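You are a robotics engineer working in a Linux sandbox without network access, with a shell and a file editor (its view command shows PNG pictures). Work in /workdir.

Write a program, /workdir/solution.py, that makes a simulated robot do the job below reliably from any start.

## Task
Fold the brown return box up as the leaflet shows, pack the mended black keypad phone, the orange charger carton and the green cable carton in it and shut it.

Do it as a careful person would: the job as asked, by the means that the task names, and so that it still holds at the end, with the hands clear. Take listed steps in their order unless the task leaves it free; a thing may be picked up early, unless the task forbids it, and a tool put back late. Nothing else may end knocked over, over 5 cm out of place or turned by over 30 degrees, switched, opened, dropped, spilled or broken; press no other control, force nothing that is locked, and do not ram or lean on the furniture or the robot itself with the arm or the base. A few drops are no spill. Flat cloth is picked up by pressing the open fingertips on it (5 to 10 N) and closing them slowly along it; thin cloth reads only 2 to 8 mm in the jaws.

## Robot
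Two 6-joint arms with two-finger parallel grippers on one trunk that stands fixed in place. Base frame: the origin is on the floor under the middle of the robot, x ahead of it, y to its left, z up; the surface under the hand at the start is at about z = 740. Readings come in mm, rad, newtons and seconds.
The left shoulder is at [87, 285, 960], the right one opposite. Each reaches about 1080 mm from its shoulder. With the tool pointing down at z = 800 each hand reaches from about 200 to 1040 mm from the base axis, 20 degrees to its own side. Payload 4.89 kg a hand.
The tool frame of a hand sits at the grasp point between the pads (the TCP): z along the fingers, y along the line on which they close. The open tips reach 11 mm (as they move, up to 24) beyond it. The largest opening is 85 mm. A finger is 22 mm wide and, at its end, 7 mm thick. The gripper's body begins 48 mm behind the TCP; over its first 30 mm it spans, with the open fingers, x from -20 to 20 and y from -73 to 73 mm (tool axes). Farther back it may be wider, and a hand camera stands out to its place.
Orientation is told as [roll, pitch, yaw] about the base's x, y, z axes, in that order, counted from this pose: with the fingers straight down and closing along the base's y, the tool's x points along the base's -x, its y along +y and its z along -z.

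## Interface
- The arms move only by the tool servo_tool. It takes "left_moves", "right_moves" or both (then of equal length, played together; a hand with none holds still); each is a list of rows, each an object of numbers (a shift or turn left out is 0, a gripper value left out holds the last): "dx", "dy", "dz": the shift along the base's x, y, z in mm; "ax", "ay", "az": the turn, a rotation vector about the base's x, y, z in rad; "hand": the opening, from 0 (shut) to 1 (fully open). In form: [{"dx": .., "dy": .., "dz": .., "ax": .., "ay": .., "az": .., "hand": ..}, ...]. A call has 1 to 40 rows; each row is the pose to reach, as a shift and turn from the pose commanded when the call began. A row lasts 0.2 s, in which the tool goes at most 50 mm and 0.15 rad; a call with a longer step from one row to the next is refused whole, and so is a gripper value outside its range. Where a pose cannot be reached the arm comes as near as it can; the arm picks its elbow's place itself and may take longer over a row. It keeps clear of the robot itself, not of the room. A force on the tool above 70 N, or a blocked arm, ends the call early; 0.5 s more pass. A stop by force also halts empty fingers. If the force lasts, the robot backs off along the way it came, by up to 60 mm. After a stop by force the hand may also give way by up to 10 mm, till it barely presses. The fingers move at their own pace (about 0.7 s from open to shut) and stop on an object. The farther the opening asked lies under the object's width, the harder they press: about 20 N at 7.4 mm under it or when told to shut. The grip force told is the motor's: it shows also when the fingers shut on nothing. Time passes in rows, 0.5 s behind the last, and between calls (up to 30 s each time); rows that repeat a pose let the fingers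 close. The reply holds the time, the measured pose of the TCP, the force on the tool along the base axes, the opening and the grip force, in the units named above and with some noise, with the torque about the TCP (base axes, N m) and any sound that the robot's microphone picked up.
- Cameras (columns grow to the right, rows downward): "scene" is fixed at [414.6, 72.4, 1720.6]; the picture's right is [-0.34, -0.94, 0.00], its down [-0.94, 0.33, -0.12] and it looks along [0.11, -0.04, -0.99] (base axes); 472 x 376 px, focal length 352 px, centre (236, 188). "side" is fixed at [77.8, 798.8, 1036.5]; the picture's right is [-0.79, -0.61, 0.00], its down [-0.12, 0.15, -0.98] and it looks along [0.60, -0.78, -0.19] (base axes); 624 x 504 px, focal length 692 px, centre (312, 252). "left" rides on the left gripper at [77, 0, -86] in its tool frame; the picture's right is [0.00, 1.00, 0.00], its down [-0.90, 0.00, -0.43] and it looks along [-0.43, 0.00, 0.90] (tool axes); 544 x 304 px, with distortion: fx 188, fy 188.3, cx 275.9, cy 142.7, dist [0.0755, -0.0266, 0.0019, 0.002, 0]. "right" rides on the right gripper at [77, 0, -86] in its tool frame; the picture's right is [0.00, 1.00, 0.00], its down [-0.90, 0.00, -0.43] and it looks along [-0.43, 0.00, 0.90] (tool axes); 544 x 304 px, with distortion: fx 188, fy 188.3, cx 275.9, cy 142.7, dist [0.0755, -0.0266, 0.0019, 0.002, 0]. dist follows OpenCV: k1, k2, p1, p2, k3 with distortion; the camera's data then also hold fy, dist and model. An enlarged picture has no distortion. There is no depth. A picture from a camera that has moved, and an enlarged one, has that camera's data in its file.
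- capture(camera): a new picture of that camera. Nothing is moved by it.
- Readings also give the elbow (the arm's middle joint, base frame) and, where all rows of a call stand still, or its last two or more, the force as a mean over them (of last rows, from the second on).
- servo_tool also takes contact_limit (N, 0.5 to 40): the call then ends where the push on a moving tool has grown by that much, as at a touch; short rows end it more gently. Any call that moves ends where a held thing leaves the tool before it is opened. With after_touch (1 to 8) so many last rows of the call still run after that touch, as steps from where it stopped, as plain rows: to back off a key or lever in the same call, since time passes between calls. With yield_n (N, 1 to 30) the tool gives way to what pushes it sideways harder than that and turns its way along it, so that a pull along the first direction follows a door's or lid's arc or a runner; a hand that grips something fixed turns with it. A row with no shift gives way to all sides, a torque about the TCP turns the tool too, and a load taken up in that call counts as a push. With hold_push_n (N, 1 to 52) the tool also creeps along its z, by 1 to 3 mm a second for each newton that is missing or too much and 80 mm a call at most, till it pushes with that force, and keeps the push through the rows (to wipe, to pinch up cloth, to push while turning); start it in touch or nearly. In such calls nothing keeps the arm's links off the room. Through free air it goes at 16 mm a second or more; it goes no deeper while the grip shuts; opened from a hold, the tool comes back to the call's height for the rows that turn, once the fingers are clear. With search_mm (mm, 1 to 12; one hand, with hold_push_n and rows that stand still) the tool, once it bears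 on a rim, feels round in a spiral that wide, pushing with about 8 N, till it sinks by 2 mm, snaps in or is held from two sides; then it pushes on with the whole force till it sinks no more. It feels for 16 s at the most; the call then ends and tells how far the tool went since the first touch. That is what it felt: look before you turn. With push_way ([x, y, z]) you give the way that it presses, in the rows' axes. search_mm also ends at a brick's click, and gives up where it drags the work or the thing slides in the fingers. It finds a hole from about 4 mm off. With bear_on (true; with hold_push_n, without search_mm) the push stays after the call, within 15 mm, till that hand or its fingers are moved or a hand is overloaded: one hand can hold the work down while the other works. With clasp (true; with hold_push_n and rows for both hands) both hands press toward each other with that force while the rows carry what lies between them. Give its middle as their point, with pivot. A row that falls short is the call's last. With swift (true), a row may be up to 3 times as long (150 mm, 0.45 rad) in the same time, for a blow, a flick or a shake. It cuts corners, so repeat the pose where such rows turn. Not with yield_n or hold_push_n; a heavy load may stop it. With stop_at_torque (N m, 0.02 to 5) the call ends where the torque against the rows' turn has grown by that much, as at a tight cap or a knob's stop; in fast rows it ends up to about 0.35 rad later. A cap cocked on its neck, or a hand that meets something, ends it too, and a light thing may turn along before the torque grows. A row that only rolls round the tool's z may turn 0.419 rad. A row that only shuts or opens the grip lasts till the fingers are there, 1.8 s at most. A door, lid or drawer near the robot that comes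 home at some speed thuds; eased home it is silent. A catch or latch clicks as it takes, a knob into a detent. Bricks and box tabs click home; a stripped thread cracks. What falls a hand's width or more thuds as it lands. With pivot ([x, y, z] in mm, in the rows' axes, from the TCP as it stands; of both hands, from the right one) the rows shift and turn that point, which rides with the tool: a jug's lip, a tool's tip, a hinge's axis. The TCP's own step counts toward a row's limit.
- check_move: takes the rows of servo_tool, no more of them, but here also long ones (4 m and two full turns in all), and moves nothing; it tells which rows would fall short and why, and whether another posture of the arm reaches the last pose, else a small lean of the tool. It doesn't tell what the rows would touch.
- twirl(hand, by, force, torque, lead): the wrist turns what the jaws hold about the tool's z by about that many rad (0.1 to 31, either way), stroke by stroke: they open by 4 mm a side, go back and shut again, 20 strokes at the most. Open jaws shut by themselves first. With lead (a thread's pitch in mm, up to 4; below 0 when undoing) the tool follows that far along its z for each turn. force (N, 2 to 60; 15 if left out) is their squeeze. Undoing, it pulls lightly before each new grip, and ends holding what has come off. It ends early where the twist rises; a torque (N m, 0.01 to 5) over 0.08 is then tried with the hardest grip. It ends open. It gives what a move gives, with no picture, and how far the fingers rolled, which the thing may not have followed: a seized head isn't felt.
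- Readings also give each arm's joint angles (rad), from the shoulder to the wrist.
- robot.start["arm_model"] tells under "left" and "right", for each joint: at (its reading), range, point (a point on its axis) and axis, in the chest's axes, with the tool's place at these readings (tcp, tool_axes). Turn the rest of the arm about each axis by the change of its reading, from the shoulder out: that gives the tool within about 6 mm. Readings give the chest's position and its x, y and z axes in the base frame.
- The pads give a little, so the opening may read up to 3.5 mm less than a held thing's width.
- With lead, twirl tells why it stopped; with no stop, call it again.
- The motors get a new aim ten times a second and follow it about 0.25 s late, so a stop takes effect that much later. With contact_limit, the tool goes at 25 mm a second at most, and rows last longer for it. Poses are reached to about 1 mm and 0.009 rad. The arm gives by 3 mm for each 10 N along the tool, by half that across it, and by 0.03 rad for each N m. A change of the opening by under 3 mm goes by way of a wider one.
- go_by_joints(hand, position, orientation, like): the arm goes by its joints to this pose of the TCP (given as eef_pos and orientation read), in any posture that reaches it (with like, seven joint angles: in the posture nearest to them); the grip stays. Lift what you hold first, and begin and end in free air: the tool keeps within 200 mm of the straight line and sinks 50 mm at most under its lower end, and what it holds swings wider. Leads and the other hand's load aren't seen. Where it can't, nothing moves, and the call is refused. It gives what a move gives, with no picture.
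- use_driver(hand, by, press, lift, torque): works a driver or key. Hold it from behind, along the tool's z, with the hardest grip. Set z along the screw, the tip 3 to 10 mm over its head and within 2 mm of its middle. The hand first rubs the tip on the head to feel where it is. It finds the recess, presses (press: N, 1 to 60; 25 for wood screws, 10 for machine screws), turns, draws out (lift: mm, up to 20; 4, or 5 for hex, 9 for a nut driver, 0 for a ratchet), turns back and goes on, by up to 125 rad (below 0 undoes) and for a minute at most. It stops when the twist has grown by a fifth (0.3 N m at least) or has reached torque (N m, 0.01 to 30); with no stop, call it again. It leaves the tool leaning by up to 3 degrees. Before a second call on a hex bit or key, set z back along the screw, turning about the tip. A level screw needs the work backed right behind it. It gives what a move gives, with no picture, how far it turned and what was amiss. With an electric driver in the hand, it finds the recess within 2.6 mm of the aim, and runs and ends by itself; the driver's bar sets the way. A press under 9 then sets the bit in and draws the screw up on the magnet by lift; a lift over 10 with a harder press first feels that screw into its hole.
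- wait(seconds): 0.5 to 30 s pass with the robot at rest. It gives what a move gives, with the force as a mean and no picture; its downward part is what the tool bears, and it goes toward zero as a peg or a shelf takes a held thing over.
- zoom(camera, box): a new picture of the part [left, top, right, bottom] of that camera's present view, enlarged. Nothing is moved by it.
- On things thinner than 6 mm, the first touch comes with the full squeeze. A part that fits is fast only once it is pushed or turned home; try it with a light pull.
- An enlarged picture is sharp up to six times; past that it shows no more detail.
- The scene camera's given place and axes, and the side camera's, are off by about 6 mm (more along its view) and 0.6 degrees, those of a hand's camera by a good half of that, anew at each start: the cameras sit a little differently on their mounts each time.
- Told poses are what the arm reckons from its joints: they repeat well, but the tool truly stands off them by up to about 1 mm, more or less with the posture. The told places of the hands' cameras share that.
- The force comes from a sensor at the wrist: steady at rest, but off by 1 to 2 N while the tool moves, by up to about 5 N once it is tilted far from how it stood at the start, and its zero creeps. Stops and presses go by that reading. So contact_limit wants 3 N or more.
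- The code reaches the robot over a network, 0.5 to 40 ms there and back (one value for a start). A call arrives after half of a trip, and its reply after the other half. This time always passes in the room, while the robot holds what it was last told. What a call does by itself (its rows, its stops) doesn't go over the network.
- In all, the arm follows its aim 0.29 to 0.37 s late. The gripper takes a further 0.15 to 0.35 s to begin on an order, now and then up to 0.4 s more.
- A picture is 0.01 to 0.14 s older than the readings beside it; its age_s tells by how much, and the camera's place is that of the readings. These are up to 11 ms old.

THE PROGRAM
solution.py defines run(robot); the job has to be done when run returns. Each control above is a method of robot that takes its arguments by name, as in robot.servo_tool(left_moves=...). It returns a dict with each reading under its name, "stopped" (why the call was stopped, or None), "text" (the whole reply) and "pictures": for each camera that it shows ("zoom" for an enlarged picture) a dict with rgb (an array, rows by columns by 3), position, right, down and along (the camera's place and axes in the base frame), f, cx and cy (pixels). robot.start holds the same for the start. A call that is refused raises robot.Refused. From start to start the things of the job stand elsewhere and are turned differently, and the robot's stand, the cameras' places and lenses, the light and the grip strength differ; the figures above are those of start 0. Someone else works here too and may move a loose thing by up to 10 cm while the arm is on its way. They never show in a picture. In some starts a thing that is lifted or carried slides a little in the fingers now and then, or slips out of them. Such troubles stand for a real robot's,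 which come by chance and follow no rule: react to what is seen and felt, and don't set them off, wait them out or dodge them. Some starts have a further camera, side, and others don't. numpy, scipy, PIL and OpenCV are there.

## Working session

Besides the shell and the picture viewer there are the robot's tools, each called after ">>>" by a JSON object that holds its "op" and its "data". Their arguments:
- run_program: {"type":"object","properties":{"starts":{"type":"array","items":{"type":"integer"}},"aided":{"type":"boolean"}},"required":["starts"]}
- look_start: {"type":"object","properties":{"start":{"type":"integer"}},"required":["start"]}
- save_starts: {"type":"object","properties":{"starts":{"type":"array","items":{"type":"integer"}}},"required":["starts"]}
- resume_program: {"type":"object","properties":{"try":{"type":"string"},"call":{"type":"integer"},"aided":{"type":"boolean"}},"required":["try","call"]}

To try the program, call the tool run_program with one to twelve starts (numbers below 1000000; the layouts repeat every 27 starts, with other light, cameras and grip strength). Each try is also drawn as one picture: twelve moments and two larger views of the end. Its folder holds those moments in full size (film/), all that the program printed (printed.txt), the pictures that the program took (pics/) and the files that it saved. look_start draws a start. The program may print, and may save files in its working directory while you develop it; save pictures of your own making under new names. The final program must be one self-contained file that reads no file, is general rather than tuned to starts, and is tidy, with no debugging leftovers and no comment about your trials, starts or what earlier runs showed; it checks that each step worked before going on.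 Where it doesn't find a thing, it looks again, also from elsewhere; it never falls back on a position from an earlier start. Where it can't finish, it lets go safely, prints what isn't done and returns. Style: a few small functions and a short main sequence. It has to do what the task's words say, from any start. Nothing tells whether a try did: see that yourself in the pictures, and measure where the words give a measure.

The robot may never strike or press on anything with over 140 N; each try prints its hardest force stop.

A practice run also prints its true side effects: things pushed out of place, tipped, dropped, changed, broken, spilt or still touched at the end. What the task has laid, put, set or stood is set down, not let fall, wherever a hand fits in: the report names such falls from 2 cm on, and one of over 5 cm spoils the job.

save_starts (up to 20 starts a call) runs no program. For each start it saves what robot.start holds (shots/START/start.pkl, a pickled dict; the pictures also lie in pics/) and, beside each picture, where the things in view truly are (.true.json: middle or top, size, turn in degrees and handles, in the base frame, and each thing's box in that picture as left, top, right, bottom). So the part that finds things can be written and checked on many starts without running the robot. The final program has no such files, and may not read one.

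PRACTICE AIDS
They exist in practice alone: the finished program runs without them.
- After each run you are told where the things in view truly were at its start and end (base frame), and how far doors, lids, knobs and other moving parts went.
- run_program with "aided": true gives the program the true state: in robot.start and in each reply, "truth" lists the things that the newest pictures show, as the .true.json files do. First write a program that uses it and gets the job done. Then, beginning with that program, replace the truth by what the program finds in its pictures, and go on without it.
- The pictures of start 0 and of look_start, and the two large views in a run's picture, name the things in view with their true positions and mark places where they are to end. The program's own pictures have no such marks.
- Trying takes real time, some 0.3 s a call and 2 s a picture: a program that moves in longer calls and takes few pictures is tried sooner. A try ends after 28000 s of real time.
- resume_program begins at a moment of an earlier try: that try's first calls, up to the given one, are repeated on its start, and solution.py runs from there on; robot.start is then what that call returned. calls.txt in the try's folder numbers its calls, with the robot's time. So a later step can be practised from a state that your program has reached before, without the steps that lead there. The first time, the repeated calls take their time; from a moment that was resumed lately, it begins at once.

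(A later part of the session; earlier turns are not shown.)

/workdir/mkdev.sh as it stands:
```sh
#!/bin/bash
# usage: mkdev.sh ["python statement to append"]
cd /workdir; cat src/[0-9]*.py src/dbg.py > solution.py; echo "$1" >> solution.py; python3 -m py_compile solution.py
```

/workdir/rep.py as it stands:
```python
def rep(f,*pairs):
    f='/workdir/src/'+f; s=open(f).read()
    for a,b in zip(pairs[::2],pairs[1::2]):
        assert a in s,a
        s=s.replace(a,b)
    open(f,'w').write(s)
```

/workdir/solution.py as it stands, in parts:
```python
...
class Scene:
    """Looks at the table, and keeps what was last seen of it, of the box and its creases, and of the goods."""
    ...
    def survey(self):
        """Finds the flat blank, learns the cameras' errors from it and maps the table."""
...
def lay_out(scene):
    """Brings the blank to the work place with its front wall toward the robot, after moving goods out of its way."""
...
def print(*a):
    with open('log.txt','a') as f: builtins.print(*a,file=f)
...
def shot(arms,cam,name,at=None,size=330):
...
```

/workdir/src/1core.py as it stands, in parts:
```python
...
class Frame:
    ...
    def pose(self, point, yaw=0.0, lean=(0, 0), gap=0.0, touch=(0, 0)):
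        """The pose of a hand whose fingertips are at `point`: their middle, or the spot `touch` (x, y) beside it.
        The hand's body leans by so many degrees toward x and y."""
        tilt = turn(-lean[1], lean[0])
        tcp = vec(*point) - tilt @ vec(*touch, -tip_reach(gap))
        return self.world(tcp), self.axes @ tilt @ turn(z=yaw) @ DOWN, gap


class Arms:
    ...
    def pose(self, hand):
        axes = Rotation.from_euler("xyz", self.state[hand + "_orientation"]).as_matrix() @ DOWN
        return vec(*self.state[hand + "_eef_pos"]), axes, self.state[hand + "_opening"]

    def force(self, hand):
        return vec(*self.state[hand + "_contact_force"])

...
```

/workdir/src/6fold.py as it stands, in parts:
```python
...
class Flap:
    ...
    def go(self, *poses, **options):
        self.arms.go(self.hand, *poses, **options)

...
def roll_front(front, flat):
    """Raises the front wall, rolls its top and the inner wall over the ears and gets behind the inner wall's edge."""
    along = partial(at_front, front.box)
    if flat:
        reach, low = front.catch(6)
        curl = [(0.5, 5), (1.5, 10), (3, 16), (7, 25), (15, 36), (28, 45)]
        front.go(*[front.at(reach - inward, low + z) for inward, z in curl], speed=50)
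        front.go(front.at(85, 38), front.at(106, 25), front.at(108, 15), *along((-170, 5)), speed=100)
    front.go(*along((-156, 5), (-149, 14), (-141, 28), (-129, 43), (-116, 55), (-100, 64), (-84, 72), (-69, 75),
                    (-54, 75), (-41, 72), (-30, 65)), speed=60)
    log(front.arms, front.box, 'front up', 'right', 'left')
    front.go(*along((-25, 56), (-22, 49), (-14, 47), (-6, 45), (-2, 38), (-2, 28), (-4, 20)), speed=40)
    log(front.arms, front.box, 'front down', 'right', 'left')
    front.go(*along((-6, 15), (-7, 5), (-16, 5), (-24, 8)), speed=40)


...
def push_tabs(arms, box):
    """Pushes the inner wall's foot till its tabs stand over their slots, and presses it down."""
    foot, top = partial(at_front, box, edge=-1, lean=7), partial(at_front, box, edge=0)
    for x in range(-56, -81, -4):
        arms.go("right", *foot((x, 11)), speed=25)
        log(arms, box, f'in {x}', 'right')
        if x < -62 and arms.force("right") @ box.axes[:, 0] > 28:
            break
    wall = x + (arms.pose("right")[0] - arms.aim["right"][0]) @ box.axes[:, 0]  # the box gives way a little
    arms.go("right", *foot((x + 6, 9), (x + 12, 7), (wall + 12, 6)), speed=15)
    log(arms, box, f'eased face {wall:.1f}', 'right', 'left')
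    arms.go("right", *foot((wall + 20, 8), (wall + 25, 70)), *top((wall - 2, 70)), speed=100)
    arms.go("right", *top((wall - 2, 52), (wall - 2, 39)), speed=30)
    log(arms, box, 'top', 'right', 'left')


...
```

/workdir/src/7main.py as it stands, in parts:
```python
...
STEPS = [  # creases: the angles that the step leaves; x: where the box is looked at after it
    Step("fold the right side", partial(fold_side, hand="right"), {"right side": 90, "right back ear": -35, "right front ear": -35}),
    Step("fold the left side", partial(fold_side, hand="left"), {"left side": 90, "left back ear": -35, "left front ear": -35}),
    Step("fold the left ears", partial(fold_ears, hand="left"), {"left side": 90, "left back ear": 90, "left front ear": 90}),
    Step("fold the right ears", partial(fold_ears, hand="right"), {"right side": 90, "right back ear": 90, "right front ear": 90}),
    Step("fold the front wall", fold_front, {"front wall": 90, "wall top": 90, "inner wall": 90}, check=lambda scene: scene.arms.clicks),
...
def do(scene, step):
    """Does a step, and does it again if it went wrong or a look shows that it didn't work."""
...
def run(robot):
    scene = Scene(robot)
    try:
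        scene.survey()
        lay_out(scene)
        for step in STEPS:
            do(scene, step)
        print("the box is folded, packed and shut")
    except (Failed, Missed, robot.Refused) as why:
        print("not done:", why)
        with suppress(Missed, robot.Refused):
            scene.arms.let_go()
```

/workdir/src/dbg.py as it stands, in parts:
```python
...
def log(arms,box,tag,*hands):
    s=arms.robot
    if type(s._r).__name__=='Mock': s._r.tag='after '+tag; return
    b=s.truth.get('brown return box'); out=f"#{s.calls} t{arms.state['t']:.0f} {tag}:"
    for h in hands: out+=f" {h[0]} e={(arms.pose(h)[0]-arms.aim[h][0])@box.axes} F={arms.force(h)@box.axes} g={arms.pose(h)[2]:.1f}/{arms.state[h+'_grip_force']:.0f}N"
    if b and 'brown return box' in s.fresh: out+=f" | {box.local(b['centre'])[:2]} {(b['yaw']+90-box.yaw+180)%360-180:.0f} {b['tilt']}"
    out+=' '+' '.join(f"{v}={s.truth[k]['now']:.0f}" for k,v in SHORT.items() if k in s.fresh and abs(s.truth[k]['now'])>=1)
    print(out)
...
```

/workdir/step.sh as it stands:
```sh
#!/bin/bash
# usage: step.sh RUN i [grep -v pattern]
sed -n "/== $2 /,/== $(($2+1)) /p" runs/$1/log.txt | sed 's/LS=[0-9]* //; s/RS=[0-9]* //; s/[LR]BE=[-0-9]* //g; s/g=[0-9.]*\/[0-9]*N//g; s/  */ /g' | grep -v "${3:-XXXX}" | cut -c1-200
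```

```bash
cd /workdir; ./step.sh 064_start11 4 'hold\|edge' | head -24; grep -h 'trouble\|STOP\|not done' runs/064_*/log.txt | cut -c1-120 | sort | uniq -c; for s in 6 13 16 18 21 22 25 26 3 8 9; do echo "#### $s"; ./step.sh 064_start$s 4 | grep 'front down\| in -56\| in -60\|eased' | sed 's/l e=.*|/|/; s/LFE=[0-9]* RFE=[0-9]* //' | cut -c10-130; done
```

```text
== 4 fold the front wall call 118 t 192 real 307
#129 t214 front up: r e=[-0.4 -0.4 1.8] F=[-1. 0.5 2.7] l e=[ 3.7 -0.7 13.8] F=[-1.2 -0.1 31.9] | [ 3.9 -0.5] -0 0 LFE=88 RFE=88 FW=75 WT=64 IW=18
#130 t217 front down: r e=[ 0.6 -0.5 2.7] F=[1.8 0.2 5.7] l e=[ 3.7 -0.7 13.8] F=[-1.1 0.1 31.8] | [ 3.9 -0.5] -0 0 LFE=93 RFE=93 FW=91 WT=98 IW=38
#132 t220 in -56: r e=[8.2 0.1 2.4] F=[22.9 2.2 -1. ] | [-4.1 -0.5] -3 0 LFE=90 RFE=90 FW=89 WT=95 IW=64
#133 t221 in -60: r e=[9.1 0.4 3.3] F=[24.5 3. -1. ] | [-5.1 -0.5] -4 0 LFE=90 RFE=90 FW=89 WT=94 IW=65
#134 t222 in -64: r e=[9.7 0.5 4. ] F=[28. 5.6 0.1] | [-7.1 -0.5] -5 0 LFE=90 RFE=90 FW=89 WT=92 IW=68
#135 t225 eased face -54.3: r e=[-0.3 -0.3 0.6] F=[0.8 0.9 0.9] l e=[-1.9 -2.3 12.8] F=[-14.4 -4.5 34.5] | [-6.1 -0.5] -5 0 LFE=90 RFE=90 FW=88 WT=90 IW=64
#137 t231 top: r e=[-0.4 -0.7 -0.3] F=[-0.3 -0.1 -0.3] l e=[-0.7 -1.8 12.9] F=[-10.2 -3.5 32.8] | [-5.1 -0.5] -5 0 LFE=87 RFE=87 FW=45 WT=52 IW=37
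 fit 0.97 [531.5 38.6] -5.3 err [-0.5 0.5] -0.3 tilt 0 FW=39(45) IW=0(36) WT=90(51)
#147 t249 set up: r e=[-1.8 -0.5 5.2] F=[-8.7 -2.8 13.7] l e=[ 0.7 -0.1 13.8] F=[-5.7 0.4 32.1] | [ 0.5 -0.5] 0 0 LFE=91 RFE=91 FW=91 WT=84 IW=36
#149 t253 near: r e=[1. 0.2 4.8] F=[-1.5 -0.4 10.5] l e=[ 0.5 -0.1 13.9] F=[-6.7 -0.5 33.8] | [-6.1 5.9] 7 0 LFE=90 RFE=90 FW=90 WT=89 IW=44
#150 t257 behind: r e=[ 0.2 -0.6 0.4] F=[-0.2 -0.5 -0.6] l e=[ 0.7 -0.1 13.9] F=[-6.9 -1.1 33.9] | [-6.1 5.9] 7 0 LFE=87 RFE=86 FW=47 WT=53 IW=37
#151 t258 in -56: r e=[-0. -0.6 0.1] F=[-0.7 -0.3 -0.2] | [-6.1 5.9] 7 0 LFE=86 RFE=86 FW=46 WT=52 IW=36
#152 t259 in -60: r e=[ 0.4 -0.1 0.6] F=[ 1.5 0.1 -0.3] | [-6.1 5.9] 7 0 LFE=86 RFE=86 FW=45 WT=51 IW=36
#153 t260 in -64: r e=[ 2.6 -0.5 1.1] F=[6.1 0.4 0.3] | [-6.1 5.9] 7 0 LFE=85 RFE=84 FW=37 WT=51 IW=36
#154 t261 in -68: r e=[ 1.7 -0.2 2.2] F=[ 5.7 -0.6 3. ] | [-6.1 5.9] 7 0 LFE=84 RFE=79 FW=28 WT=51 IW=36
#155 t262 in -72: r e=[ 3.1 -0. 2.3] F=[ 8.4 -0.9 3.8] | [-6.1 5.9] 7 0 LFE=83 RFE=76 FW=19 WT=51 IW=36
#156 t262 in -76: r e=[0.9 0.7 1.7] F=[4.7 0.3 4.5] | [-6.1 5.9] 7 0 LFE=83 RFE=67 FW=6 WT=51 IW=36
#157 t263 in -80: r e=[0.7 0.1 1.4] F=[2.4 0.2 3.9] | [-6.1 5.9] 7 0 LFE=83 RFE=61 FW=2 WT=51 IW=36
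#158 t265 eased face -79.3: r e=[-1. 0.2 4.1] F=[-5.5 1.8 11.5] l e=[ 0.9 -0.2 13.9] F=[-5.7 -1. 33.8] | [-6.1 5.9] 7 0 LFE=83 RFE=65 FW=5 WT=51 IW=36
#160 t269 top: r e=[-0.4 0.5 0.7] F=[-1. 2.2 1.8] l e=[ 1. -0.2 13.9] F=[-6. -0.8 34.1] | [-6.1 5.9] 7 0 LFE=83 RFE=66 FW=16 WT=51 IW=36
 fit 0.96 [526.1 45.7] 2.3 err [0.1 0.7] 0.3 tilt 0 FW=18(18) IW=90(36) WT=0(51)
#170 t288 front up: r e=[ 0. 0.1 -0.1] F=[-0.4 0.3 -0.7] l e=[ 0.7 -0.6 13.9] F=[-7.5 0.3 33. ] | [ 0.9 -0.7] -0 0 LFE=83 RFE=70 FW=29 WT=54 IW=37
#171 t291 front down: r e=[-0.4 -0.7 -0.4] F=[ 0.3 -0. -0.8] l e=[ 0.8 -0.7 13.9] F=[-7.6 0.8 33. ] | [ 0.9 -0.7] -0 0 LFE=83 RFE=70 FW=29 WT=54 IW=37
      1 not done: I couldn't fold the front wall
      1 trouble: the fingers have no room at the cable carton
#### 6
 front down: r e=[ 0.3 -0.4 3.3] F=[ 1.8 -0. 4.8] | [3.5 0.2] 1 0 FW=91 WT=98 IW=37
 in -56: r e=[ 7.1 -0.8 2.9] F=[20.5 1.4 0.2] | [-1.5 0.1] -2 0 FW=89 WT=82 IW=85
 in -60: r e=[ 7.7 -0.7 3.1] F=[21. 2. 0.5] | [-1.5 0.1] -2 0 FW=89 WT=75 IW=96
 eased face -60.7: r e=[-0.6 -0.5 0.3] F=[-0.7 0.3 -0.5] | [-2.5 0.1] -3 0 FW=90 WT=79 IW=100
#### 13
 front down: r e=[0. 0. 2.8] F=[1.9 1.5 6.5] | [ 2.9 -0.7] -0 0 FW=91 WT=98 IW=37
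 in -56: r e=[ 8.1 -0.3 3.1] F=[25.3 3.6 -0.7] | [-3.1 -0.6] -3 0 FW=89 WT=93 IW=67
 in -60: r e=[ 7.4 -0.1 4.1] F=[21.6 3.4 3. ] | [-4.1 -0.6] -3 0 FW=88 WT=82 IW=83
 eased face -65.7: r e=[-0.4 -0.3 0.4] F=[-1.7 1.7 2.9] | [-5.1 -0.6] -5 0 FW=90 WT=80 IW=100
#### 16
 front down: r e=[0.5 0.2 2.8] F=[1.5 1.3 5.3] | [ 2.4 -0.5] 0 0 FW=91 WT=98 IW=36
 in -56: r e=[6.2 0.2 1.8] F=[16.8 3.8 -1.8] | [-0.7 -1.5] -2 0 FW=89 WT=76 IW=94
 in -60: r e=[7.1 0.3 2.1] F=[18.3 2.8 -0.4] | [-1.7 -1.5] -2 0 FW=89 WT=71 IW=103
 eased face -61.5: r e=[-0.5 -0. 0.2] F=[-1.4 1.2 1.7] | [-3.6 -0.5] -3 0 FW=90 WT=78 IW=100
#### 18
 front down: r e=[ 0.2 -0.4 3.1] F=[ 2.1 -0.8 4.3] | [ 2.1 -0.6] -0 0 FW=91 WT=98 IW=36
 in -56: r e=[ 8.3 -0.9 3.3] F=[24.3 2.7 -2.6] | [-3.9 -0.7] -3 0 FW=89 WT=96 IW=64
 in -60: r e=[ 9.6 -0.9 3.7] F=[27. 2.6 -2.2] | [-4.9 -0.7] -3 0 FW=89 WT=94 IW=66
 eased face -68.9: r e=[-0.5 -0.2 0.6] F=[-0.8 -0.2 -0.4] | [-7.9 -0.8] -6 0 FW=90 WT=80 IW=99
#### 21
 front down: r e=[ 1.4 -0.2 2.8] F=[2.5 0.7 5. ] | [3. 0.1] 0 0 FW=91 WT=98 IW=36
 in -56: r e=[ 8.7 -0.6 2. ] F=[24.5 1. -2.7] | [-3. -0.9] -3 0 FW=89 WT=94 IW=66
 in -60: r e=[ 8.3 -0.5 3.4] F=[21.9 0.7 0.9] | [-4. -0.9] -3 0 FW=88 WT=84 IW=82
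 eased face -64.6: r e=[-0.6 -0.3 0.3] F=[ 0.6 -0.4 0.3] | [-3. -0.9] -5 0 FW=90 WT=80 IW=99
#### 22
 front down: r e=[1.8 0.1 2.8] F=[ 1.6 -0.4 5.1] | [1.5 0.1] 0 0 FW=91 WT=98 IW=35
 in -56: r e=[ 9.9 -0.7 2.6] F=[23.7 2.5 -0.7] | [-3.5 0.2] -3 0 FW=89 WT=95 IW=64
 in -60: r e=[ 8.8 -0.3 3.7] F=[22.8 2.4 2.8] | [-5.5 0.3] -4 0 FW=89 WT=87 IW=76
 eased face -63.8: r e=[-0.7 -0.1 0.3] F=[0. 0. 0.9] | [-4.5 0.3] -5 0 FW=90 WT=80 IW=99
#### 25
 front down: r e=[-0.1 -0. 3.7] F=[ 1.2 -0.6 5.2] | [2.6 1.5] -0 0 FW=91 WT=98 IW=36
 in -56: r e=[ 6.9 -0.4 2.1] F=[20. 1.5 0.3] | [-1.4 1.4] -2 0 FW=89 WT=79 IW=88
 in -60: r e=[ 6.9 -0.4 2.2] F=[20.7 0.3 0.1] | [-1.4 1.4] -2 0 FW=89 WT=72 IW=101
 eased face -61.5: r e=[-0.8 0. 0.1] F=[-0.7 -1.1 0.1] | [-2.4 1.4] -3 0 FW=90 WT=79 IW=100
#### 26
 front down: r e=[1.8 0.1 3.2] F=[ 0.6 -0.2 5.6] | [3.8 0.7] 1 0 FW=91 WT=98 IW=36
 in -56: r e=[10. -0.2 2.5] F=[24.2 2.8 -0.9] | [-2.2 0.7] -2 0 FW=89 WT=93 IW=67
 in -60: r e=[9.6 0.1 3.5] F=[21.4 0.9 2.4] | [-3.2 -0.4] -2 0 FW=88 WT=84 IW=81
 eased face -63.6: r e=[ 0.6 -0.2 0.4] F=[-2.2 0.1 0.7] | [-4.2 -0.4] -4 0 FW=90 WT=79 IW=100
#### 3
 front down: r e=[0.6 1.1 3.4] F=[ 1.2 -0.1 5.7] | [ 2.5 -0. ] -0 0 FW=91 WT=98 IW=36
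 in -56: r e=[9.4 0. 2.8] F=[24.3 2.4 -0.2] | [-2.5 -0. ] -2 0 FW=89 WT=94 IW=66
 in -60: r e=[7.9 0.1 4.4] F=[21.8 1.9 3.1] | [-3.5 -0. ] -3 0 FW=88 WT=83 IW=82
 eased face -65.3: r e=[-1.2 0.7 0.5] F=[-1.5 0.3 1.1] | [-5.5 -0. ] -5 0 FW=90 WT=79 IW=100
#### 8
 front down: r e=[1.1 0.2 2.9] F=[ 2.1 -0.4 4.9] | [ 2.6 -0.5] 0 0 FW=91 WT=98 IW=35
 in -56: r e=[8.5 0.4 2.3] F=[23.7 1.7 -3.2] | [-3.4 -0.5] -3 0 FW=89 WT=95 IW=65
 in -60: r e=[9. 0.9 3.1] F=[23.3 0.4 3.5] | [-5.4 -0.5] -4 0 FW=89 WT=90 IW=72
 eased face -64.3: r e=[-0.3 -0.5 0.3] F=[ 0.9 -0.7 -0.6] | [-4.4 -0.5] -5 0 FW=90 WT=80 IW=99
#### 9
 front down: r e=[ 1. -0.1 3. ] F=[0.7 1.1 5.7] | [ 2.8 -0.5] -0 0 FW=91 WT=98 IW=36
 in -56: r e=[7. 0.2 2.6] F=[18.3 2.9 0. ] | [-3.2 -0.4] -2 0 FW=88 WT=86 IW=78
 in -60: r e=[8.1 0.3 3.2] F=[20.1 2.8 0.8] | [-3.2 -0.4] -2 0 FW=89 WT=79 IW=89
 eased face -63.7: r e=[-0.2 -0.6 0.9] F=[-1.6 0.4 1.4] | [-4.2 -0.4] -4 0 FW=90 WT=79 IW=100
```

```bash
cd /workdir && cat > /tmp/e.py <<'EOF'
from rep import rep
rep('6fold.py','''    foot, top = partial(at_front, box, edge=-1, lean=7), partial(at_front, box, edge=0)
    for x in range(-56, -81, -4):
        arms.go("right", *foot((x, 11)), speed=25)
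        log(arms, box, f'in {x}', 'right')
        if x < -62 and arms.force("right") @ box.axes[:, 0] > 28:
            break
    wall = x + (arms.pose("right")[0] - arms.aim["right"][0]) @ box.axes[:, 0]  # the box gives way a little
''','''    foot, top = partial(at_front, box, edge=-1, lean=4), partial(at_front, box, edge=0)
    for x in range(-48, -85, -3):
        arms.go("right", *foot((x, np.interp(x, (-66, -48), (10, 5.5)))), speed=25)
        log(arms, box, f'in {x}', 'right')
        wall = x + (arms.pose("right")[0] - arms.aim["right"][0]) @ box.axes[:, 0]  # the box gives way a little
        if wall < -60 and arms.force("right") @ box.axes[:, 0] > 27:
            break
''', "front.go(*along((-6, 15), (-7, 5), (-16, 5), (-24, 8)), speed=40)", "front.go(*along((-6, 15), (-7, 5), (-16, 5)), speed=40)")
EOF
python3 /tmp/e.py; ./mkdev.sh "RESUME=('064_start11',4); LAST=4
_do=lambda scene,step:(step.action(scene),scene.arms.let_go(),scene.look(step.creases,0))"
```

```text
(no output)
```

>>> {"op": "resume_program", "data": {"try": "064_start11", "call": 118, "aided": true}}

```text
start 11: the program ran to its end; ended at 242 s after 34 calls; force stops 0; side effects: none; picture: runs/065_start11/film.png
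truly, at the start (base frame, mm): brown return box middle [549.0, -36.0, 741.0], turned -113.0 degrees; mended black keypad phone middle [422.0, -226.0, 748.0], turned -98.0 degrees; brown return box inside top [550.0, -37.0, 743.0], turned -113.0 degrees; orange charger carton middle [609.0, -283.0, 752.0], turned 24.0 degrees; green cable carton middle [704.0, -288.0, 749.0], turned 130.0 degrees; yellow polishing cloth middle [453.0, -522.0, 760.0], its own corners [[528.0, -471.0, 741.0], [510.0, -563.0, 743.0], [388.0, -597.0, 741.0], [475.0, -459.0, 750.0]], 24% lying open; green bench cloth middle [674.0, -526.0, 765.0], its own corners [[594.0, -511.0, 755.0], [592.0, -586.0, 745.0], [638.0, -568.0, 767.0], [699.0, -416.0, 741.0]], 22% lying open; small white spray middle [618.0, -705.0, 798.0], turned -90.0 degrees; brown return box left side middle [595.0, 75.0, 741.0], turned to 0.0 degrees (shut 90.0, open 0.0); brown return box left front ear middle [515.0, 108.0, 741.0], turned to -0.0 degrees (shut 90.0, open 0.0); brown return box front wall middle [470.0, -3.0, 741.0], turned to -0.0 degrees (shut 90.0, open 0.0); brown return box left back ear middle [673.0, 42.0, 741.0], turned to 0.0 degrees (shut 90.0, open 0.0); brown return box wall top middle [445.0, 7.0, 741.0], turned to -0.0 degrees (shut 90.0, open 0.0); brown return box back wall middle [627.0, -69.0, 741.0], turned to -0.0 degrees (shut 90.0, open 0.0); brown return box inner wall middle [421.0, 18.0, 741.0], turned to -0.0 degrees (shut 90.0, open 0.0); purple wipes packet middle [513.0, -760.0, 776.0], turned -90.0 degrees
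truly, at the end (base frame, mm): brown return box middle [523.0, 36.0, 741.0], turned -98.0 degrees; mended black keypad phone middle [422.0, -226.0, 748.0], turned -98.0 degrees; brown return box inside top [525.0, 36.0, 743.0], turned -98.0 degrees; orange charger carton middle [609.0, -283.0, 752.0], turned 24.0 degrees; green cable carton middle [704.0, -288.0, 749.0], turned 130.0 degrees; brown return box left side middle [536.0, 131.0, 765.0], turned to 90.5 degrees (shut 90.0, open 0.0); brown return box right side middle [510.0, -60.0, 765.0], turned to 90.5 degrees (shut 90.0, open 0.0); brown return box right back ear middle [573.0, -41.0, 765.0], turned to 86.5 degrees (shut 90.0, open 0.0); brown return box left front ear middle [474.0, 110.0, 765.0], turned to 89.6 degrees (shut 90.0, open 0.0); brown return box left back ear middle [592.0, 97.0, 765.0], turned to 86.2 degrees (shut 90.0, open 0.0); brown return box wall top middle [465.0, 44.0, 789.0], turned to 87.3 degrees (shut 90.0, open 0.0); brown return box right front ear middle [456.0, -23.0, 765.0], turned to 89.6 degrees (shut 90.0, open 0.0); brown return box inner wall middle [469.0, 43.0, 766.0], turned to 91.8 degrees (shut 90.0, open 0.0); brown return box front wall middle [462.0, 44.0, 765.0], turned to 89.4 degrees (shut 90.0, open 0.0); brown return box back wall middle [608.0, 25.0, 742.0], turned to 0.0 degrees (shut 90.0, open 0.0); brown return box right lid wing middle [675.0, -94.0, 742.0], turned to 0.1 degrees (shut 90.0, open 0.0)
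truly, parts that move: brown return box left side turns from 90 (shut) to 0 (open) degrees: 0 at the start, 0 to 158.9 on the way, 90.5 at the end; brown return box left front ear turns from 90 (shut) to 0 (open) degrees: -0 at the start, -72.1 to 163.5 on the way, 89.6 at the end; brown return box front wall turns from 90 (shut) to 0 (open) degrees: -0 at the start, -0 to 90.6 on the way, 89.4 at the end; brown return box left back ear turns from 90 (shut) to 0 (open) degrees: 0 at the start, -72 to 170.5 on the way, 86.2 at the end; brown return box wall top turns from 90 (shut) to 0 (open) degrees: -0 at the start, -0 to 98.5 on the way, 87.3 at the end; brown return box back wall turns from 90 (shut) to 0 (open) degrees: -0 at the start, -0 to 0.4 on the way, 0 at the end; brown return box inner wall turns from 90 (shut) to 0 (open) degrees: -0 at the start, -0 to 108.9 on the way, 91.8 at the end; brown return box right back ear turns from 90 (shut) to 0 (open) degrees: 0 at the start, -72.7 to 170.7 on the way, 86.5 at the end
```

```bash
cd /workdir && ./step.sh 065_start11 4 'edge' | sed 's/LFE=[0-9]* RFE=[0-9]* //'; grep -B4 -A8 'no room at the cable' runs/064_*/log.txt | sed 's/LS=.*//' | cut -c1-190
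```

```text
== 4 fold the front wall call 0 t 192 real 0
#3 t199 hold: l e=[-0. -0.6 13.9] F=[-9.6 1.6 33.4] | [ 0.9 -0.5] -0 0 RBE=86
#11 t214 front up: r e=[-0.3 0.3 1.8] F=[-1. 0.9 2.8] l e=[ 3.1 -0.7 14.1] F=[-1.6 -0.5 31.6] | [ 3.9 -0.5] 1 0 FW=75 WT=64 IW=18
#12 t217 front down: r e=[0.3 0.4 2.7] F=[1.3 0.4 4.9] l e=[ 3.1 -0.7 14.1] F=[-1.6 -0.9 31.7] | [ 3.9 -0.5] 1 0 FW=91 WT=98 IW=38
#14 t220 in -48: r e=[7.1 0.5 2.7] F=[20.5 4.8 -0.4] | [-0.1 -1.5] -1 0 FW=89 WT=95 IW=64
#15 t221 in -51: r e=[6.2 0.4 2.6] F=[16.8 3.8 0.3] | [-1.1 -1.5] -2 0 FW=89 WT=88 IW=74
#16 t221 in -54: r e=[5.9 0.3 2.5] F=[16.8 3.6 0.3] | [-2.1 -1.5] -2 0 FW=89 WT=80 IW=86
#17 t222 in -57: r e=[6. 0.3 1.7] F=[17.3 1.7 -0.4] | [-2.1 -1.5] -2 0 FW=89 WT=75 IW=95
#18 t223 in -60: r e=[4.7 0.5 1.6] F=[13.8 1.8 -0.9] | [-2.1 -1.5] -2 0 FW=90 WT=70 IW=106
#19 t224 in -63: r e=[4.9 0.3 0.9] F=[16. 3.5 -4.6] | [-2.1 -1.5] -2 0 FW=90 WT=71 IW=109
#20 t225 in -66: r e=[6.8 0.5 0.3] F=[21. 3.5 -6.7] | [-3.1 -1.5] -2 0 FW=90 WT=71 IW=109
#21 t226 in -69: r e=[ 7.9 1.2 -0.1] F=[24.9 7.1 -8.2] | [-4.1 -1.5] -3 0 FW=90 WT=71 IW=109
#22 t226 in -72: r e=[8.2 1.6 0.2] F=[25.3 7.7 -9.3] | [-6.1 -1.5] -4 0 FW=90 WT=71 IW=109
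#23 t227 in -75: r e=[8.1 1.4 0.6] F=[26.7 8.2 -7.9] | [-8.2 -2.5] -5 0 FW=90 WT=71 IW=109
#24 t228 in -78: r e=[8.6 1.5 1. ] F=[26. 5.3 -5.6] | [-10.2 -2.4] -6 0 FW=90 WT=71 IW=109
#25 t229 in -81: r e=[8.6 1.7 1.2] F=[26.6 8.3 -5.9] | [-12.2 -2.4] -7 0 FW=90 WT=72 IW=109
#26 t230 in -84: r e=[9.1 2.2 1.5] F=[26.4 8.7 -5.6] | [-15.2 -2.4] -8 0 FW=90 WT=72 IW=109
#27 t233 eased face -74.9: r e=[-0.7 0. 0.7] F=[-0.3 0. -0.3] l e=[-1. -2.3 12.9] F=[-12.1 -5.1 33. ] | [-13.2 -2.4] -8 0 FW=90 WT=77 IW=102
 SOUND heard: click, click
#29 t236 top: r e=[ 0.8 0.2 10.8] F=[-3.1 -3.3 22.7] l e=[-0.1 -2.1 12.8] F=[-9.6 -3.5 31.3] | [-12.2 -2.4] -8 0 FW=91 WT=87 IW=92
 fit 0.97 [522.5 36.3] -7.4 err [-0.5 0.2] 0.6 tilt 0 FW=90(89) IW=90(92) WT=90(87)
== 5 set the tray straight call 34 t 242 real 87
runs/064_start3/log.txt-   fit 0.98 [457.7 135.4] 0.5 err [-0.3 -0.6] -0.5 tilt 0 BW=13(12) FL=56(59) LW=99(92) RW=98(92)
runs/064_start3/log.txt-   in box charger carton 0.42
runs/064_start3/log.txt-== 13 pack the cable carton  call 288 t 472 real 857
runs/064_start3/log.txt-   cable carton [ 778.7 -156.4] -95 own 0.26 thing 0.92 share 0.91 err [-0.3 -0.4] -1
runs/064_start3/log.txt:trouble: the fingers have no room at the cable carton
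runs/064_start3/log.txt-   fit 0.98 [457.8 135.6] 0.5 err [-0.2 -0.4] -0.5 tilt 0 BW=13(12) FL=57(59) LW=99(92) RW=100(92)
runs/064_start3/log.txt-   cable carton [ 774.9 -102. ] 85 own 0.25 thing 0.92 share 0.92 err [-0.1 -0. ] 0
runs/064_start3/log.txt-   cable carton [ 774.4 -102.1] 85 own 0.28 thing 0.94 share 0.89 err [-0.6 -0.1] -0
runs/064_start3/log.txt-#307 t497 gripped: r e=[-0.1  0.2  0.5] F=[ 0.2 -0.2  0.6] g=68.9/34N | [207.3 337.4] -84 0 
runs/064_start3/log.txt-#310 t504 set down: r e=[0. 0. 0.] F=[-0.3  0.   1.6] g=68.9/35N | [-24.6 -23.2] -90 0 
runs/064_start3/log.txt-   fit 0.98 [457.8 136. ] 0.5 err [-0.2 -0. ] -0.5 tilt 0 BW=13(12) FL=57(59) LW=100(92) RW=101(92)
runs/064_start3/log.txt-   in box cable carton 0.37
runs/064_start3/log.txt-== 14 shut the lid  call 316 t 511 real 914
```

```bash
cd /workdir && python3 - <<'EOF'
from rep import rep
rep('6fold.py','for x in range(-48, -85, -3):','for x in range(-48, -80, -3):','np.interp(x, (-66, -48), (10, 5.5))','np.interp(x, (-57, -48), (8, 5.5))','if wall < -60 and arms.force("right") @ box.axes[:, 0] > 27:','if wall < -57 and arms.force("right") @ box.axes[:, 0] > 22:','foot((x + 6, 9), (x + 12, 7), (wall + 12, 6))','foot((x + 5, 6), (wall + 12, 6))')
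EOF
cat > mkfinal.sh <<'EOF'
#!/bin/bash
# builds the final solution.py: the sources without the dev log lines
cd /workdir; cat src/[0-9]*.py | grep -vE '^\s*log(_fit|_good|_seen)?\(' > solution.py; python3 -m py_compile solution.py && wc solution.py; grep -n 'log\|shot(' solution.py
EOF
chmod +x mkfinal.sh; ./mkfinal.sh; ls runs/055_start11 | head -30; cat src/3see.py
```

```text
  955  6188 47880 solution.py
276:        """Warmth, greenness and brightness of each pixel against those of the table, on log scales."""
277:        r, g, b = np.log(cv2.GaussianBlur(rgb.astype(np.float32), (0, 0), 0.7) + 4).transpose(2, 0, 1)
calls.txt
film
film.png
log.txt
pics
printed.txt
solution.py
state0.pkl
state1.pkl
state10.pkl
state11.pkl
state12.pkl
state13.pkl
state14.pkl
state2.pkl
state3.pkl
state4.pkl
state5.pkl
state6.pkl
state7.pkl
state8.pkl
state9.pkl
views.pkl


# ---------------------------------------------------------------- seeing

CELL = 3.0  # of the map of the table
MAP = np.stack(np.meshgrid(np.arange(120, 1020, CELL), np.arange(-480, 540, CELL), TABLE, indexing="ij"), -1)[:, :, 0]


def grown(mask, by):
    """The mask grown by so many cells, or shrunk if that is negative."""
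    disc = cv2.getStructuringElement(cv2.MORPH_ELLIPSE, (2 * abs(by) + 1,) * 2)
    return (cv2.dilate if by > 0 else cv2.erode)(mask.astype(np.uint8), disc) > 0


def solid(mask):
    """The mask without its thin lines and specks."""
    return grown(grown(mask, -2), 2)


def largest(mask):
    _, labels, stats, _ = cv2.connectedComponentsWithStats(mask.astype(np.uint8))
    return labels == 1 + np.argmax(stats[1:, cv2.CC_STAT_AREA]) if len(stats) > 1 else mask


def cells_between(low, high):
    return ((MAP[..., :2] >= low) & (MAP[..., :2] <= high)).all(2)


def footprint(solids):
    """The cells of the map under these convex bodies."""
    mask = np.zeros(MAP.shape[:2], np.uint8)
    for corners in solids:
        cv2.fillConvexPoly(mask, cv2.convexHull(np.round((corners - MAP[0, 0])[:, 1::-1] / CELL).astype(np.int32)), 1)
    return mask > 0


class Camera:
    """What is learnt about a hand's camera: the table's colour in it, and how far it sits off its told place."""

    def __init__(self):
        self.tint, self.error = None, np.zeros(6)

    def colours(self, rgb):
        """Warmth, greenness and brightness of each pixel against those of the table, on log scales."""
        r, g, b = np.log(cv2.GaussianBlur(rgb.astype(np.float32), (0, 0), 0.7) + 4).transpose(2, 0, 1)
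        colours = np.dstack([r - b, 2 * g - r - b, (r + g + b) / 3])
        lit = colours[(colours[..., 2] > 4.1) & (abs(colours[..., 1] - 0.07) < 0.2)]
        if self.tint is None:  # the table is the bluest of the large areas
            levels = np.arange(-0.8, 0.3, 0.02)
            warmth = next((w for w in levels if np.sum(abs(lit[:, 0] - w) < 0.05) > 0.025 * r.size), -0.35) + 0.04
        else:
            warmth = self.tint[0]
        table = lit[abs(lit[:, 0] - warmth) < 0.12]
        if self.tint is None or len(table) > 0.03 * r.size:
            self.tint = np.median(table, 0)
        return (colours - self.tint).transpose(2, 0, 1)


class View:
    """A picture from a hand's camera, sorted into colours."""

    def __init__(self, picture, camera, gap):
        self.camera, self.position = camera, vec(*picture["position"])
        self.axes = np.array([picture[way] for way in ("right", "down", "along")])
        self.lens = np.array([[picture["f"], 0, picture["cx"]], [0, picture.get("fy", picture["f"]), picture["cy"]], [0, 0, 1]])
        self.distortion = vec(*picture.get("dist", [0] * 5))
        warm, green, light = camera.colours(picture["rgb"])
        down, right = abs((np.indices(warm.shape).T.clip((self.lens[1, 2], 0)) - self.lens[1::-1, 2]).T / picture["f"])
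        fingers = (down > 0.03 + gap / 800 + 0.4 * np.maximum(right - 0.15 - gap / 230, 0)) & ((right > gap / 280) | (down > 0.7))
        plain = abs(green) < 0.25
        table = (abs(warm) < 0.18) & plain & (light > -0.6)
        card = (warm > 0.6) & (warm < 1.0) & plain & (light > -1.1)
        ground = solid(card) | solid(table & (warm < 0.15 + 0.16 * light))
        thing = solid(~(ground | fingers))
        self.masks = {"table": table, "bare": solid(table & (warm + green < 0.17)), "card": card, "ground": ground, "thing": thing,
                      "orange": thing & (warm > 1.05) & (light > -1.1), "green": thing & (green > 0.45) & (light > -1.1),
                      "black": thing & (light < -0.6) & (warm < 0.55)}

    def project(self, points):
        """Where points of the room appear in a picture of focal length 1 without distortion."""
        error = self.camera.error
        inside = ((points - self.position) @ self.axes.T + error[:3]) @ turn(*error[3:]).T
        return inside[..., :2] / np.maximum(inside[..., 2:], 10)

    def sample(self, points, *names):
        """Whether the picture shows these colours at these points of the room."""
        rays = self.project(points).reshape(-1, 2).clip(-1.6, 1.6)
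        pixels = cv2.projectPoints(np.c_[rays, np.ones(len(rays))], np.zeros(3), np.zeros(3), self.lens, self.distortion)[0]
        x, y = np.round(pixels[:, 0]).astype(int).T
        height, width = self.masks["table"].shape
        within = (x >= 0) & (x < width) & (y >= 0) & (y < height) & (abs(rays) < 1.6).all(1)
        return [(within & self.masks[name][y % height, x % width]).reshape(points.shape[:-1]) for name in names]

    def border(self, inner, outer):
        """Points of the picture where two colours meet."""
        y, x = np.nonzero(grown(self.masks[inner], 2) & grown(self.masks[outer], 2))
        pixels = np.c_[x, y][::3].astype(float)
        return cv2.undistortPoints(pixels[:, None], self.lens, self.distortion)[:, 0] if len(x) else np.zeros((0, 2))

    def outside(self, solids, points):
        """How many pixels the points lie outside the outline of the convex bodies."""
        nearest = np.full(len(points), np.inf)
        for corners in solids:
            flat = self.project(corners)
            hull = flat[cv2.convexHull(flat.astype(np.float32), returnPoints=False)[:, 0]]
            normals = (np.roll(hull, -1, 0) - hull)[:, ::-1] * (1, -1)
            normals /= np.linalg.norm(normals, axis=1, keepdims=True) + 1e-12
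            nearest = np.minimum(nearest, (points @ normals.T - (hull * normals).sum(1)).max(1))
        return nearest * self.lens[0, 0]


class Borders:
    """The borders between two colours in some views, to which the outline of a shape is fitted."""

    def __init__(self, views, inner, outer, around, within):
        self.points = [(view, view.border(inner, outer)) for view in views]
        self.points = [(view, points[abs(view.outside(around, points)) < within]) for view, points in self.points]

    def gaps(self, solids):
        return np.concatenate([view.outside(solids, points) for view, points in self.points])

    def misfit(self, solids, scale=2.0):
        gaps = self.gaps(solids) / scale
        return gaps / np.sqrt(1 + gaps ** 2)

    def share(self, solids):
        """The share of the border near the bodies that lies on their outline."""
        gaps = abs(self.gaps(solids))
        return np.sum(gaps < 2.5) / (np.sum(gaps < 10) + 20)

    def fit(self, shape, guess, doubt):
        """Changes the numbers in `guess` till the bodies that `shape` makes of them match the borders."""
        numbers = guess = vec(*guess)
        for scale in (6, 1.5):
            numbers = least_squares(lambda n: np.r_[self.misfit(shape(n), scale), (n - guess) / doubt], numbers,
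                                    x_scale=doubt, ftol=1e-4, max_nfev=25).x
        return numbers


def chart(views, *names, height=0.0):
    """Maps that tell where the views show these colours, so high over the table."""
    return np.any([view.sample(MAP + vec(0, 0, height), *names) for view in views], axis=0)


def search(score, ring_score, shape, yaws):
    """The frame in which the footprint of `shape` covers most of one score, and a ring round it most of the other."""
    centre, found = (150, 170), []
    for yaw in yaws:
        mask = footprint(shape(Frame(*MAP[centre][:2], yaw)))
        ring = grown(mask, 5) & ~mask
        reach = abs(np.argwhere(ring) - centre).max()
        part = np.s_[centre[0] - reach:centre[0] + reach + 1, centre[1] - reach:centre[1] + reach + 1]
        match = sum(cv2.filter2D(values.astype(np.float32), -1, pattern[part].astype(np.float32), borderType=cv2.BORDER_CONSTANT)
                    for values, pattern in ((score, mask), (ring_score, ring)))
        found.append((match.max(), Frame(*MAP.reshape(-1, 3)[match.argmax(), :2], yaw)))
    return max(found, key=lambda pair: pair[0])[1]


def search_box(views, folds, yaws):
    card, table = 1.0 * chart(views, "card", "table")
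    return search(card - table, table - card, lambda frame: panels(frame, folds), yaws)


def fit_box(views, box, folds, creases=()):
    """Fits the box, and the angles of the creases named, to the views. Returns them, or None if it doesn't fit."""
    folds, borders = dict(folds), Borders(views, "card", "table", panels(box, folds), 60)
    box = Frame(*borders.fit(lambda n: panels(Frame(*n), folds), [*box.origin[:2], box.yaw], vec(50, 50, 20)))
    for name in creases:
        cost = lambda angle: np.sum(borders.misfit(panels(box, {**folds, name: angle})) ** 2) + abs(angle - folds[name]) / 8
        folds[name] = min(range(-45, 106, 3), key=cost)
    loose = [name for name in ("back wall", "lid", "flap", "left wing", "right wing") if name in folds]
    state = lambda n: (Frame(*n[:3]), {**folds, **dict(zip(loose, n[3:]))})
    found = state(borders.fit(lambda n: panels(*state(n)), [*box.origin[:2], box.yaw, *map(folds.get, loose)],
                              vec(50, 50, 20, *[5] * len(loose))))
    log_fit(*found, {*creases, *loose}, borders.share(panels(*found)))
    return found if borders.share(panels(*found)) > 0.85 else None


def find_box(views, box, folds, creases):
    """Fits the box where it was last, with the creases at the angles expected or half of them; or else round the best
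    match on the map, which raised panels blur."""
    def guesses():
        yield box, {**folds, **creases}
        yield box, {**folds, **{name: angle / 2 for name, angle in creases.items()}}
        rough = search_box(views, {**folds, **creases}, box.yaw + np.arange(-45, 46, 3))
        for x in (0, -25, 25, -50, 50):
            yield Frame(*rough.world((x, 0, 0))[:2], rough.yaw), {**folds, **creases}
    return next(filter(None, (fit_box(views, *guess, creases) for guess in guesses())), None)


def calibrate(views, cameras, box):
    """Fits the cameras' errors to views of the flat blank from different sides."""
    def shape(numbers):
        for camera, error in zip(cameras, numbers[3:].reshape(-1, 6)):
            camera.error = error
        return panels(Frame(*numbers[:3]), {})
    doubt = np.r_[50, 50, 20, np.tile([1.5, 1.5, 1.5, 0.15, 0.15, 0.15], len(cameras))]
    borders = Borders(views, "card", "table", panels(box, {}), 24)
    solids = shape(borders.fit(shape, np.r_[box.origin[:2], box.yaw, np.zeros(6 * len(cameras))], doubt))
    log_fit(box, {}, (), borders.share(solids))
    return borders.share(solids) > 0.75


def find_good(views, good, area, box):
    """The frame of a good, if the views show it in that area of the map."""
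    foreign = [other.colour for other in GOODS if other.colour not in (good.colour, "black")]
    ground = chart(views, "ground")[0] | chart(views, "ground", height=good.height)[0]
    thing, own, *others = 1.0 * (chart(views, "thing", good.colour, *foreign, height=good.height) & area & ~ground)
    shape = lambda frame: [frame.world(body(good))]
    rough = search(thing + 2 * own - ground - 4 * sum(others), ground - thing, shape, range(-90, 90, 10))
    z = TABLE + CARD * all(abs(box.local(rough.origin)[:2]) < (FLOOR_X, FLOOR_Y))
    borders = Borders(views, "thing", "ground", shape(rough), 12)
    found = Frame(*borders.fit(lambda n: shape(Frame(*n, z)), [*rough.origin[:2], rough.yaw], vec(10, 10, 10)), z)
    top = footprint(shape(found))
    log_good(good, rough, found, own[top].mean(), thing[top].mean(), borders.share(shape(found)))
    return found if own[top].mean() > 0.06 and thing[top].mean() > 0.4 and borders.share(shape(found)) > 0.35 else None
```

```bash
cd /workdir && python3 - <<'EOF'
from rep import rep
rep('7main.py','''    scene = Scene(robot)
    try:
        scene.survey()
        lay_out(scene)
        for step in STEPS:
            do(scene, step)
        print("the box is folded, packed and shut")
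    except (Failed, Missed, robot.Refused) as why:
        print("not done:", why)
''','''    scene, to_do = Scene(robot), list(STEPS)
    try:
        scene.survey()
        lay_out(scene)
        while to_do:
            do(scene, to_do[0])
            to_do.pop(0)
        print("the box is folded, packed and shut")
    except (Failed, Missed, robot.Refused) as why:
        print(f"{why}; not done:", ", ".join(step.name for step in to_do))
''')
EOF
./mkfinal.sh; python3 -m pyflakes solution.py 2>&1 | head; awk 'length>130' solution.py | wc -l; awk 'length>120' solution.py | wc -l
```

```text
  956  6195 47966 solution.py
276:        """Warmth, greenness and brightness of each pixel against those of the table, on log scales."""
277:        r, g, b = np.log(cv2.GaussianBlur(rgb.astype(np.float32), (0, 0), 0.7) + 4).transpose(2, 0, 1)
python3.13: No module named pyflakes
8
33
```

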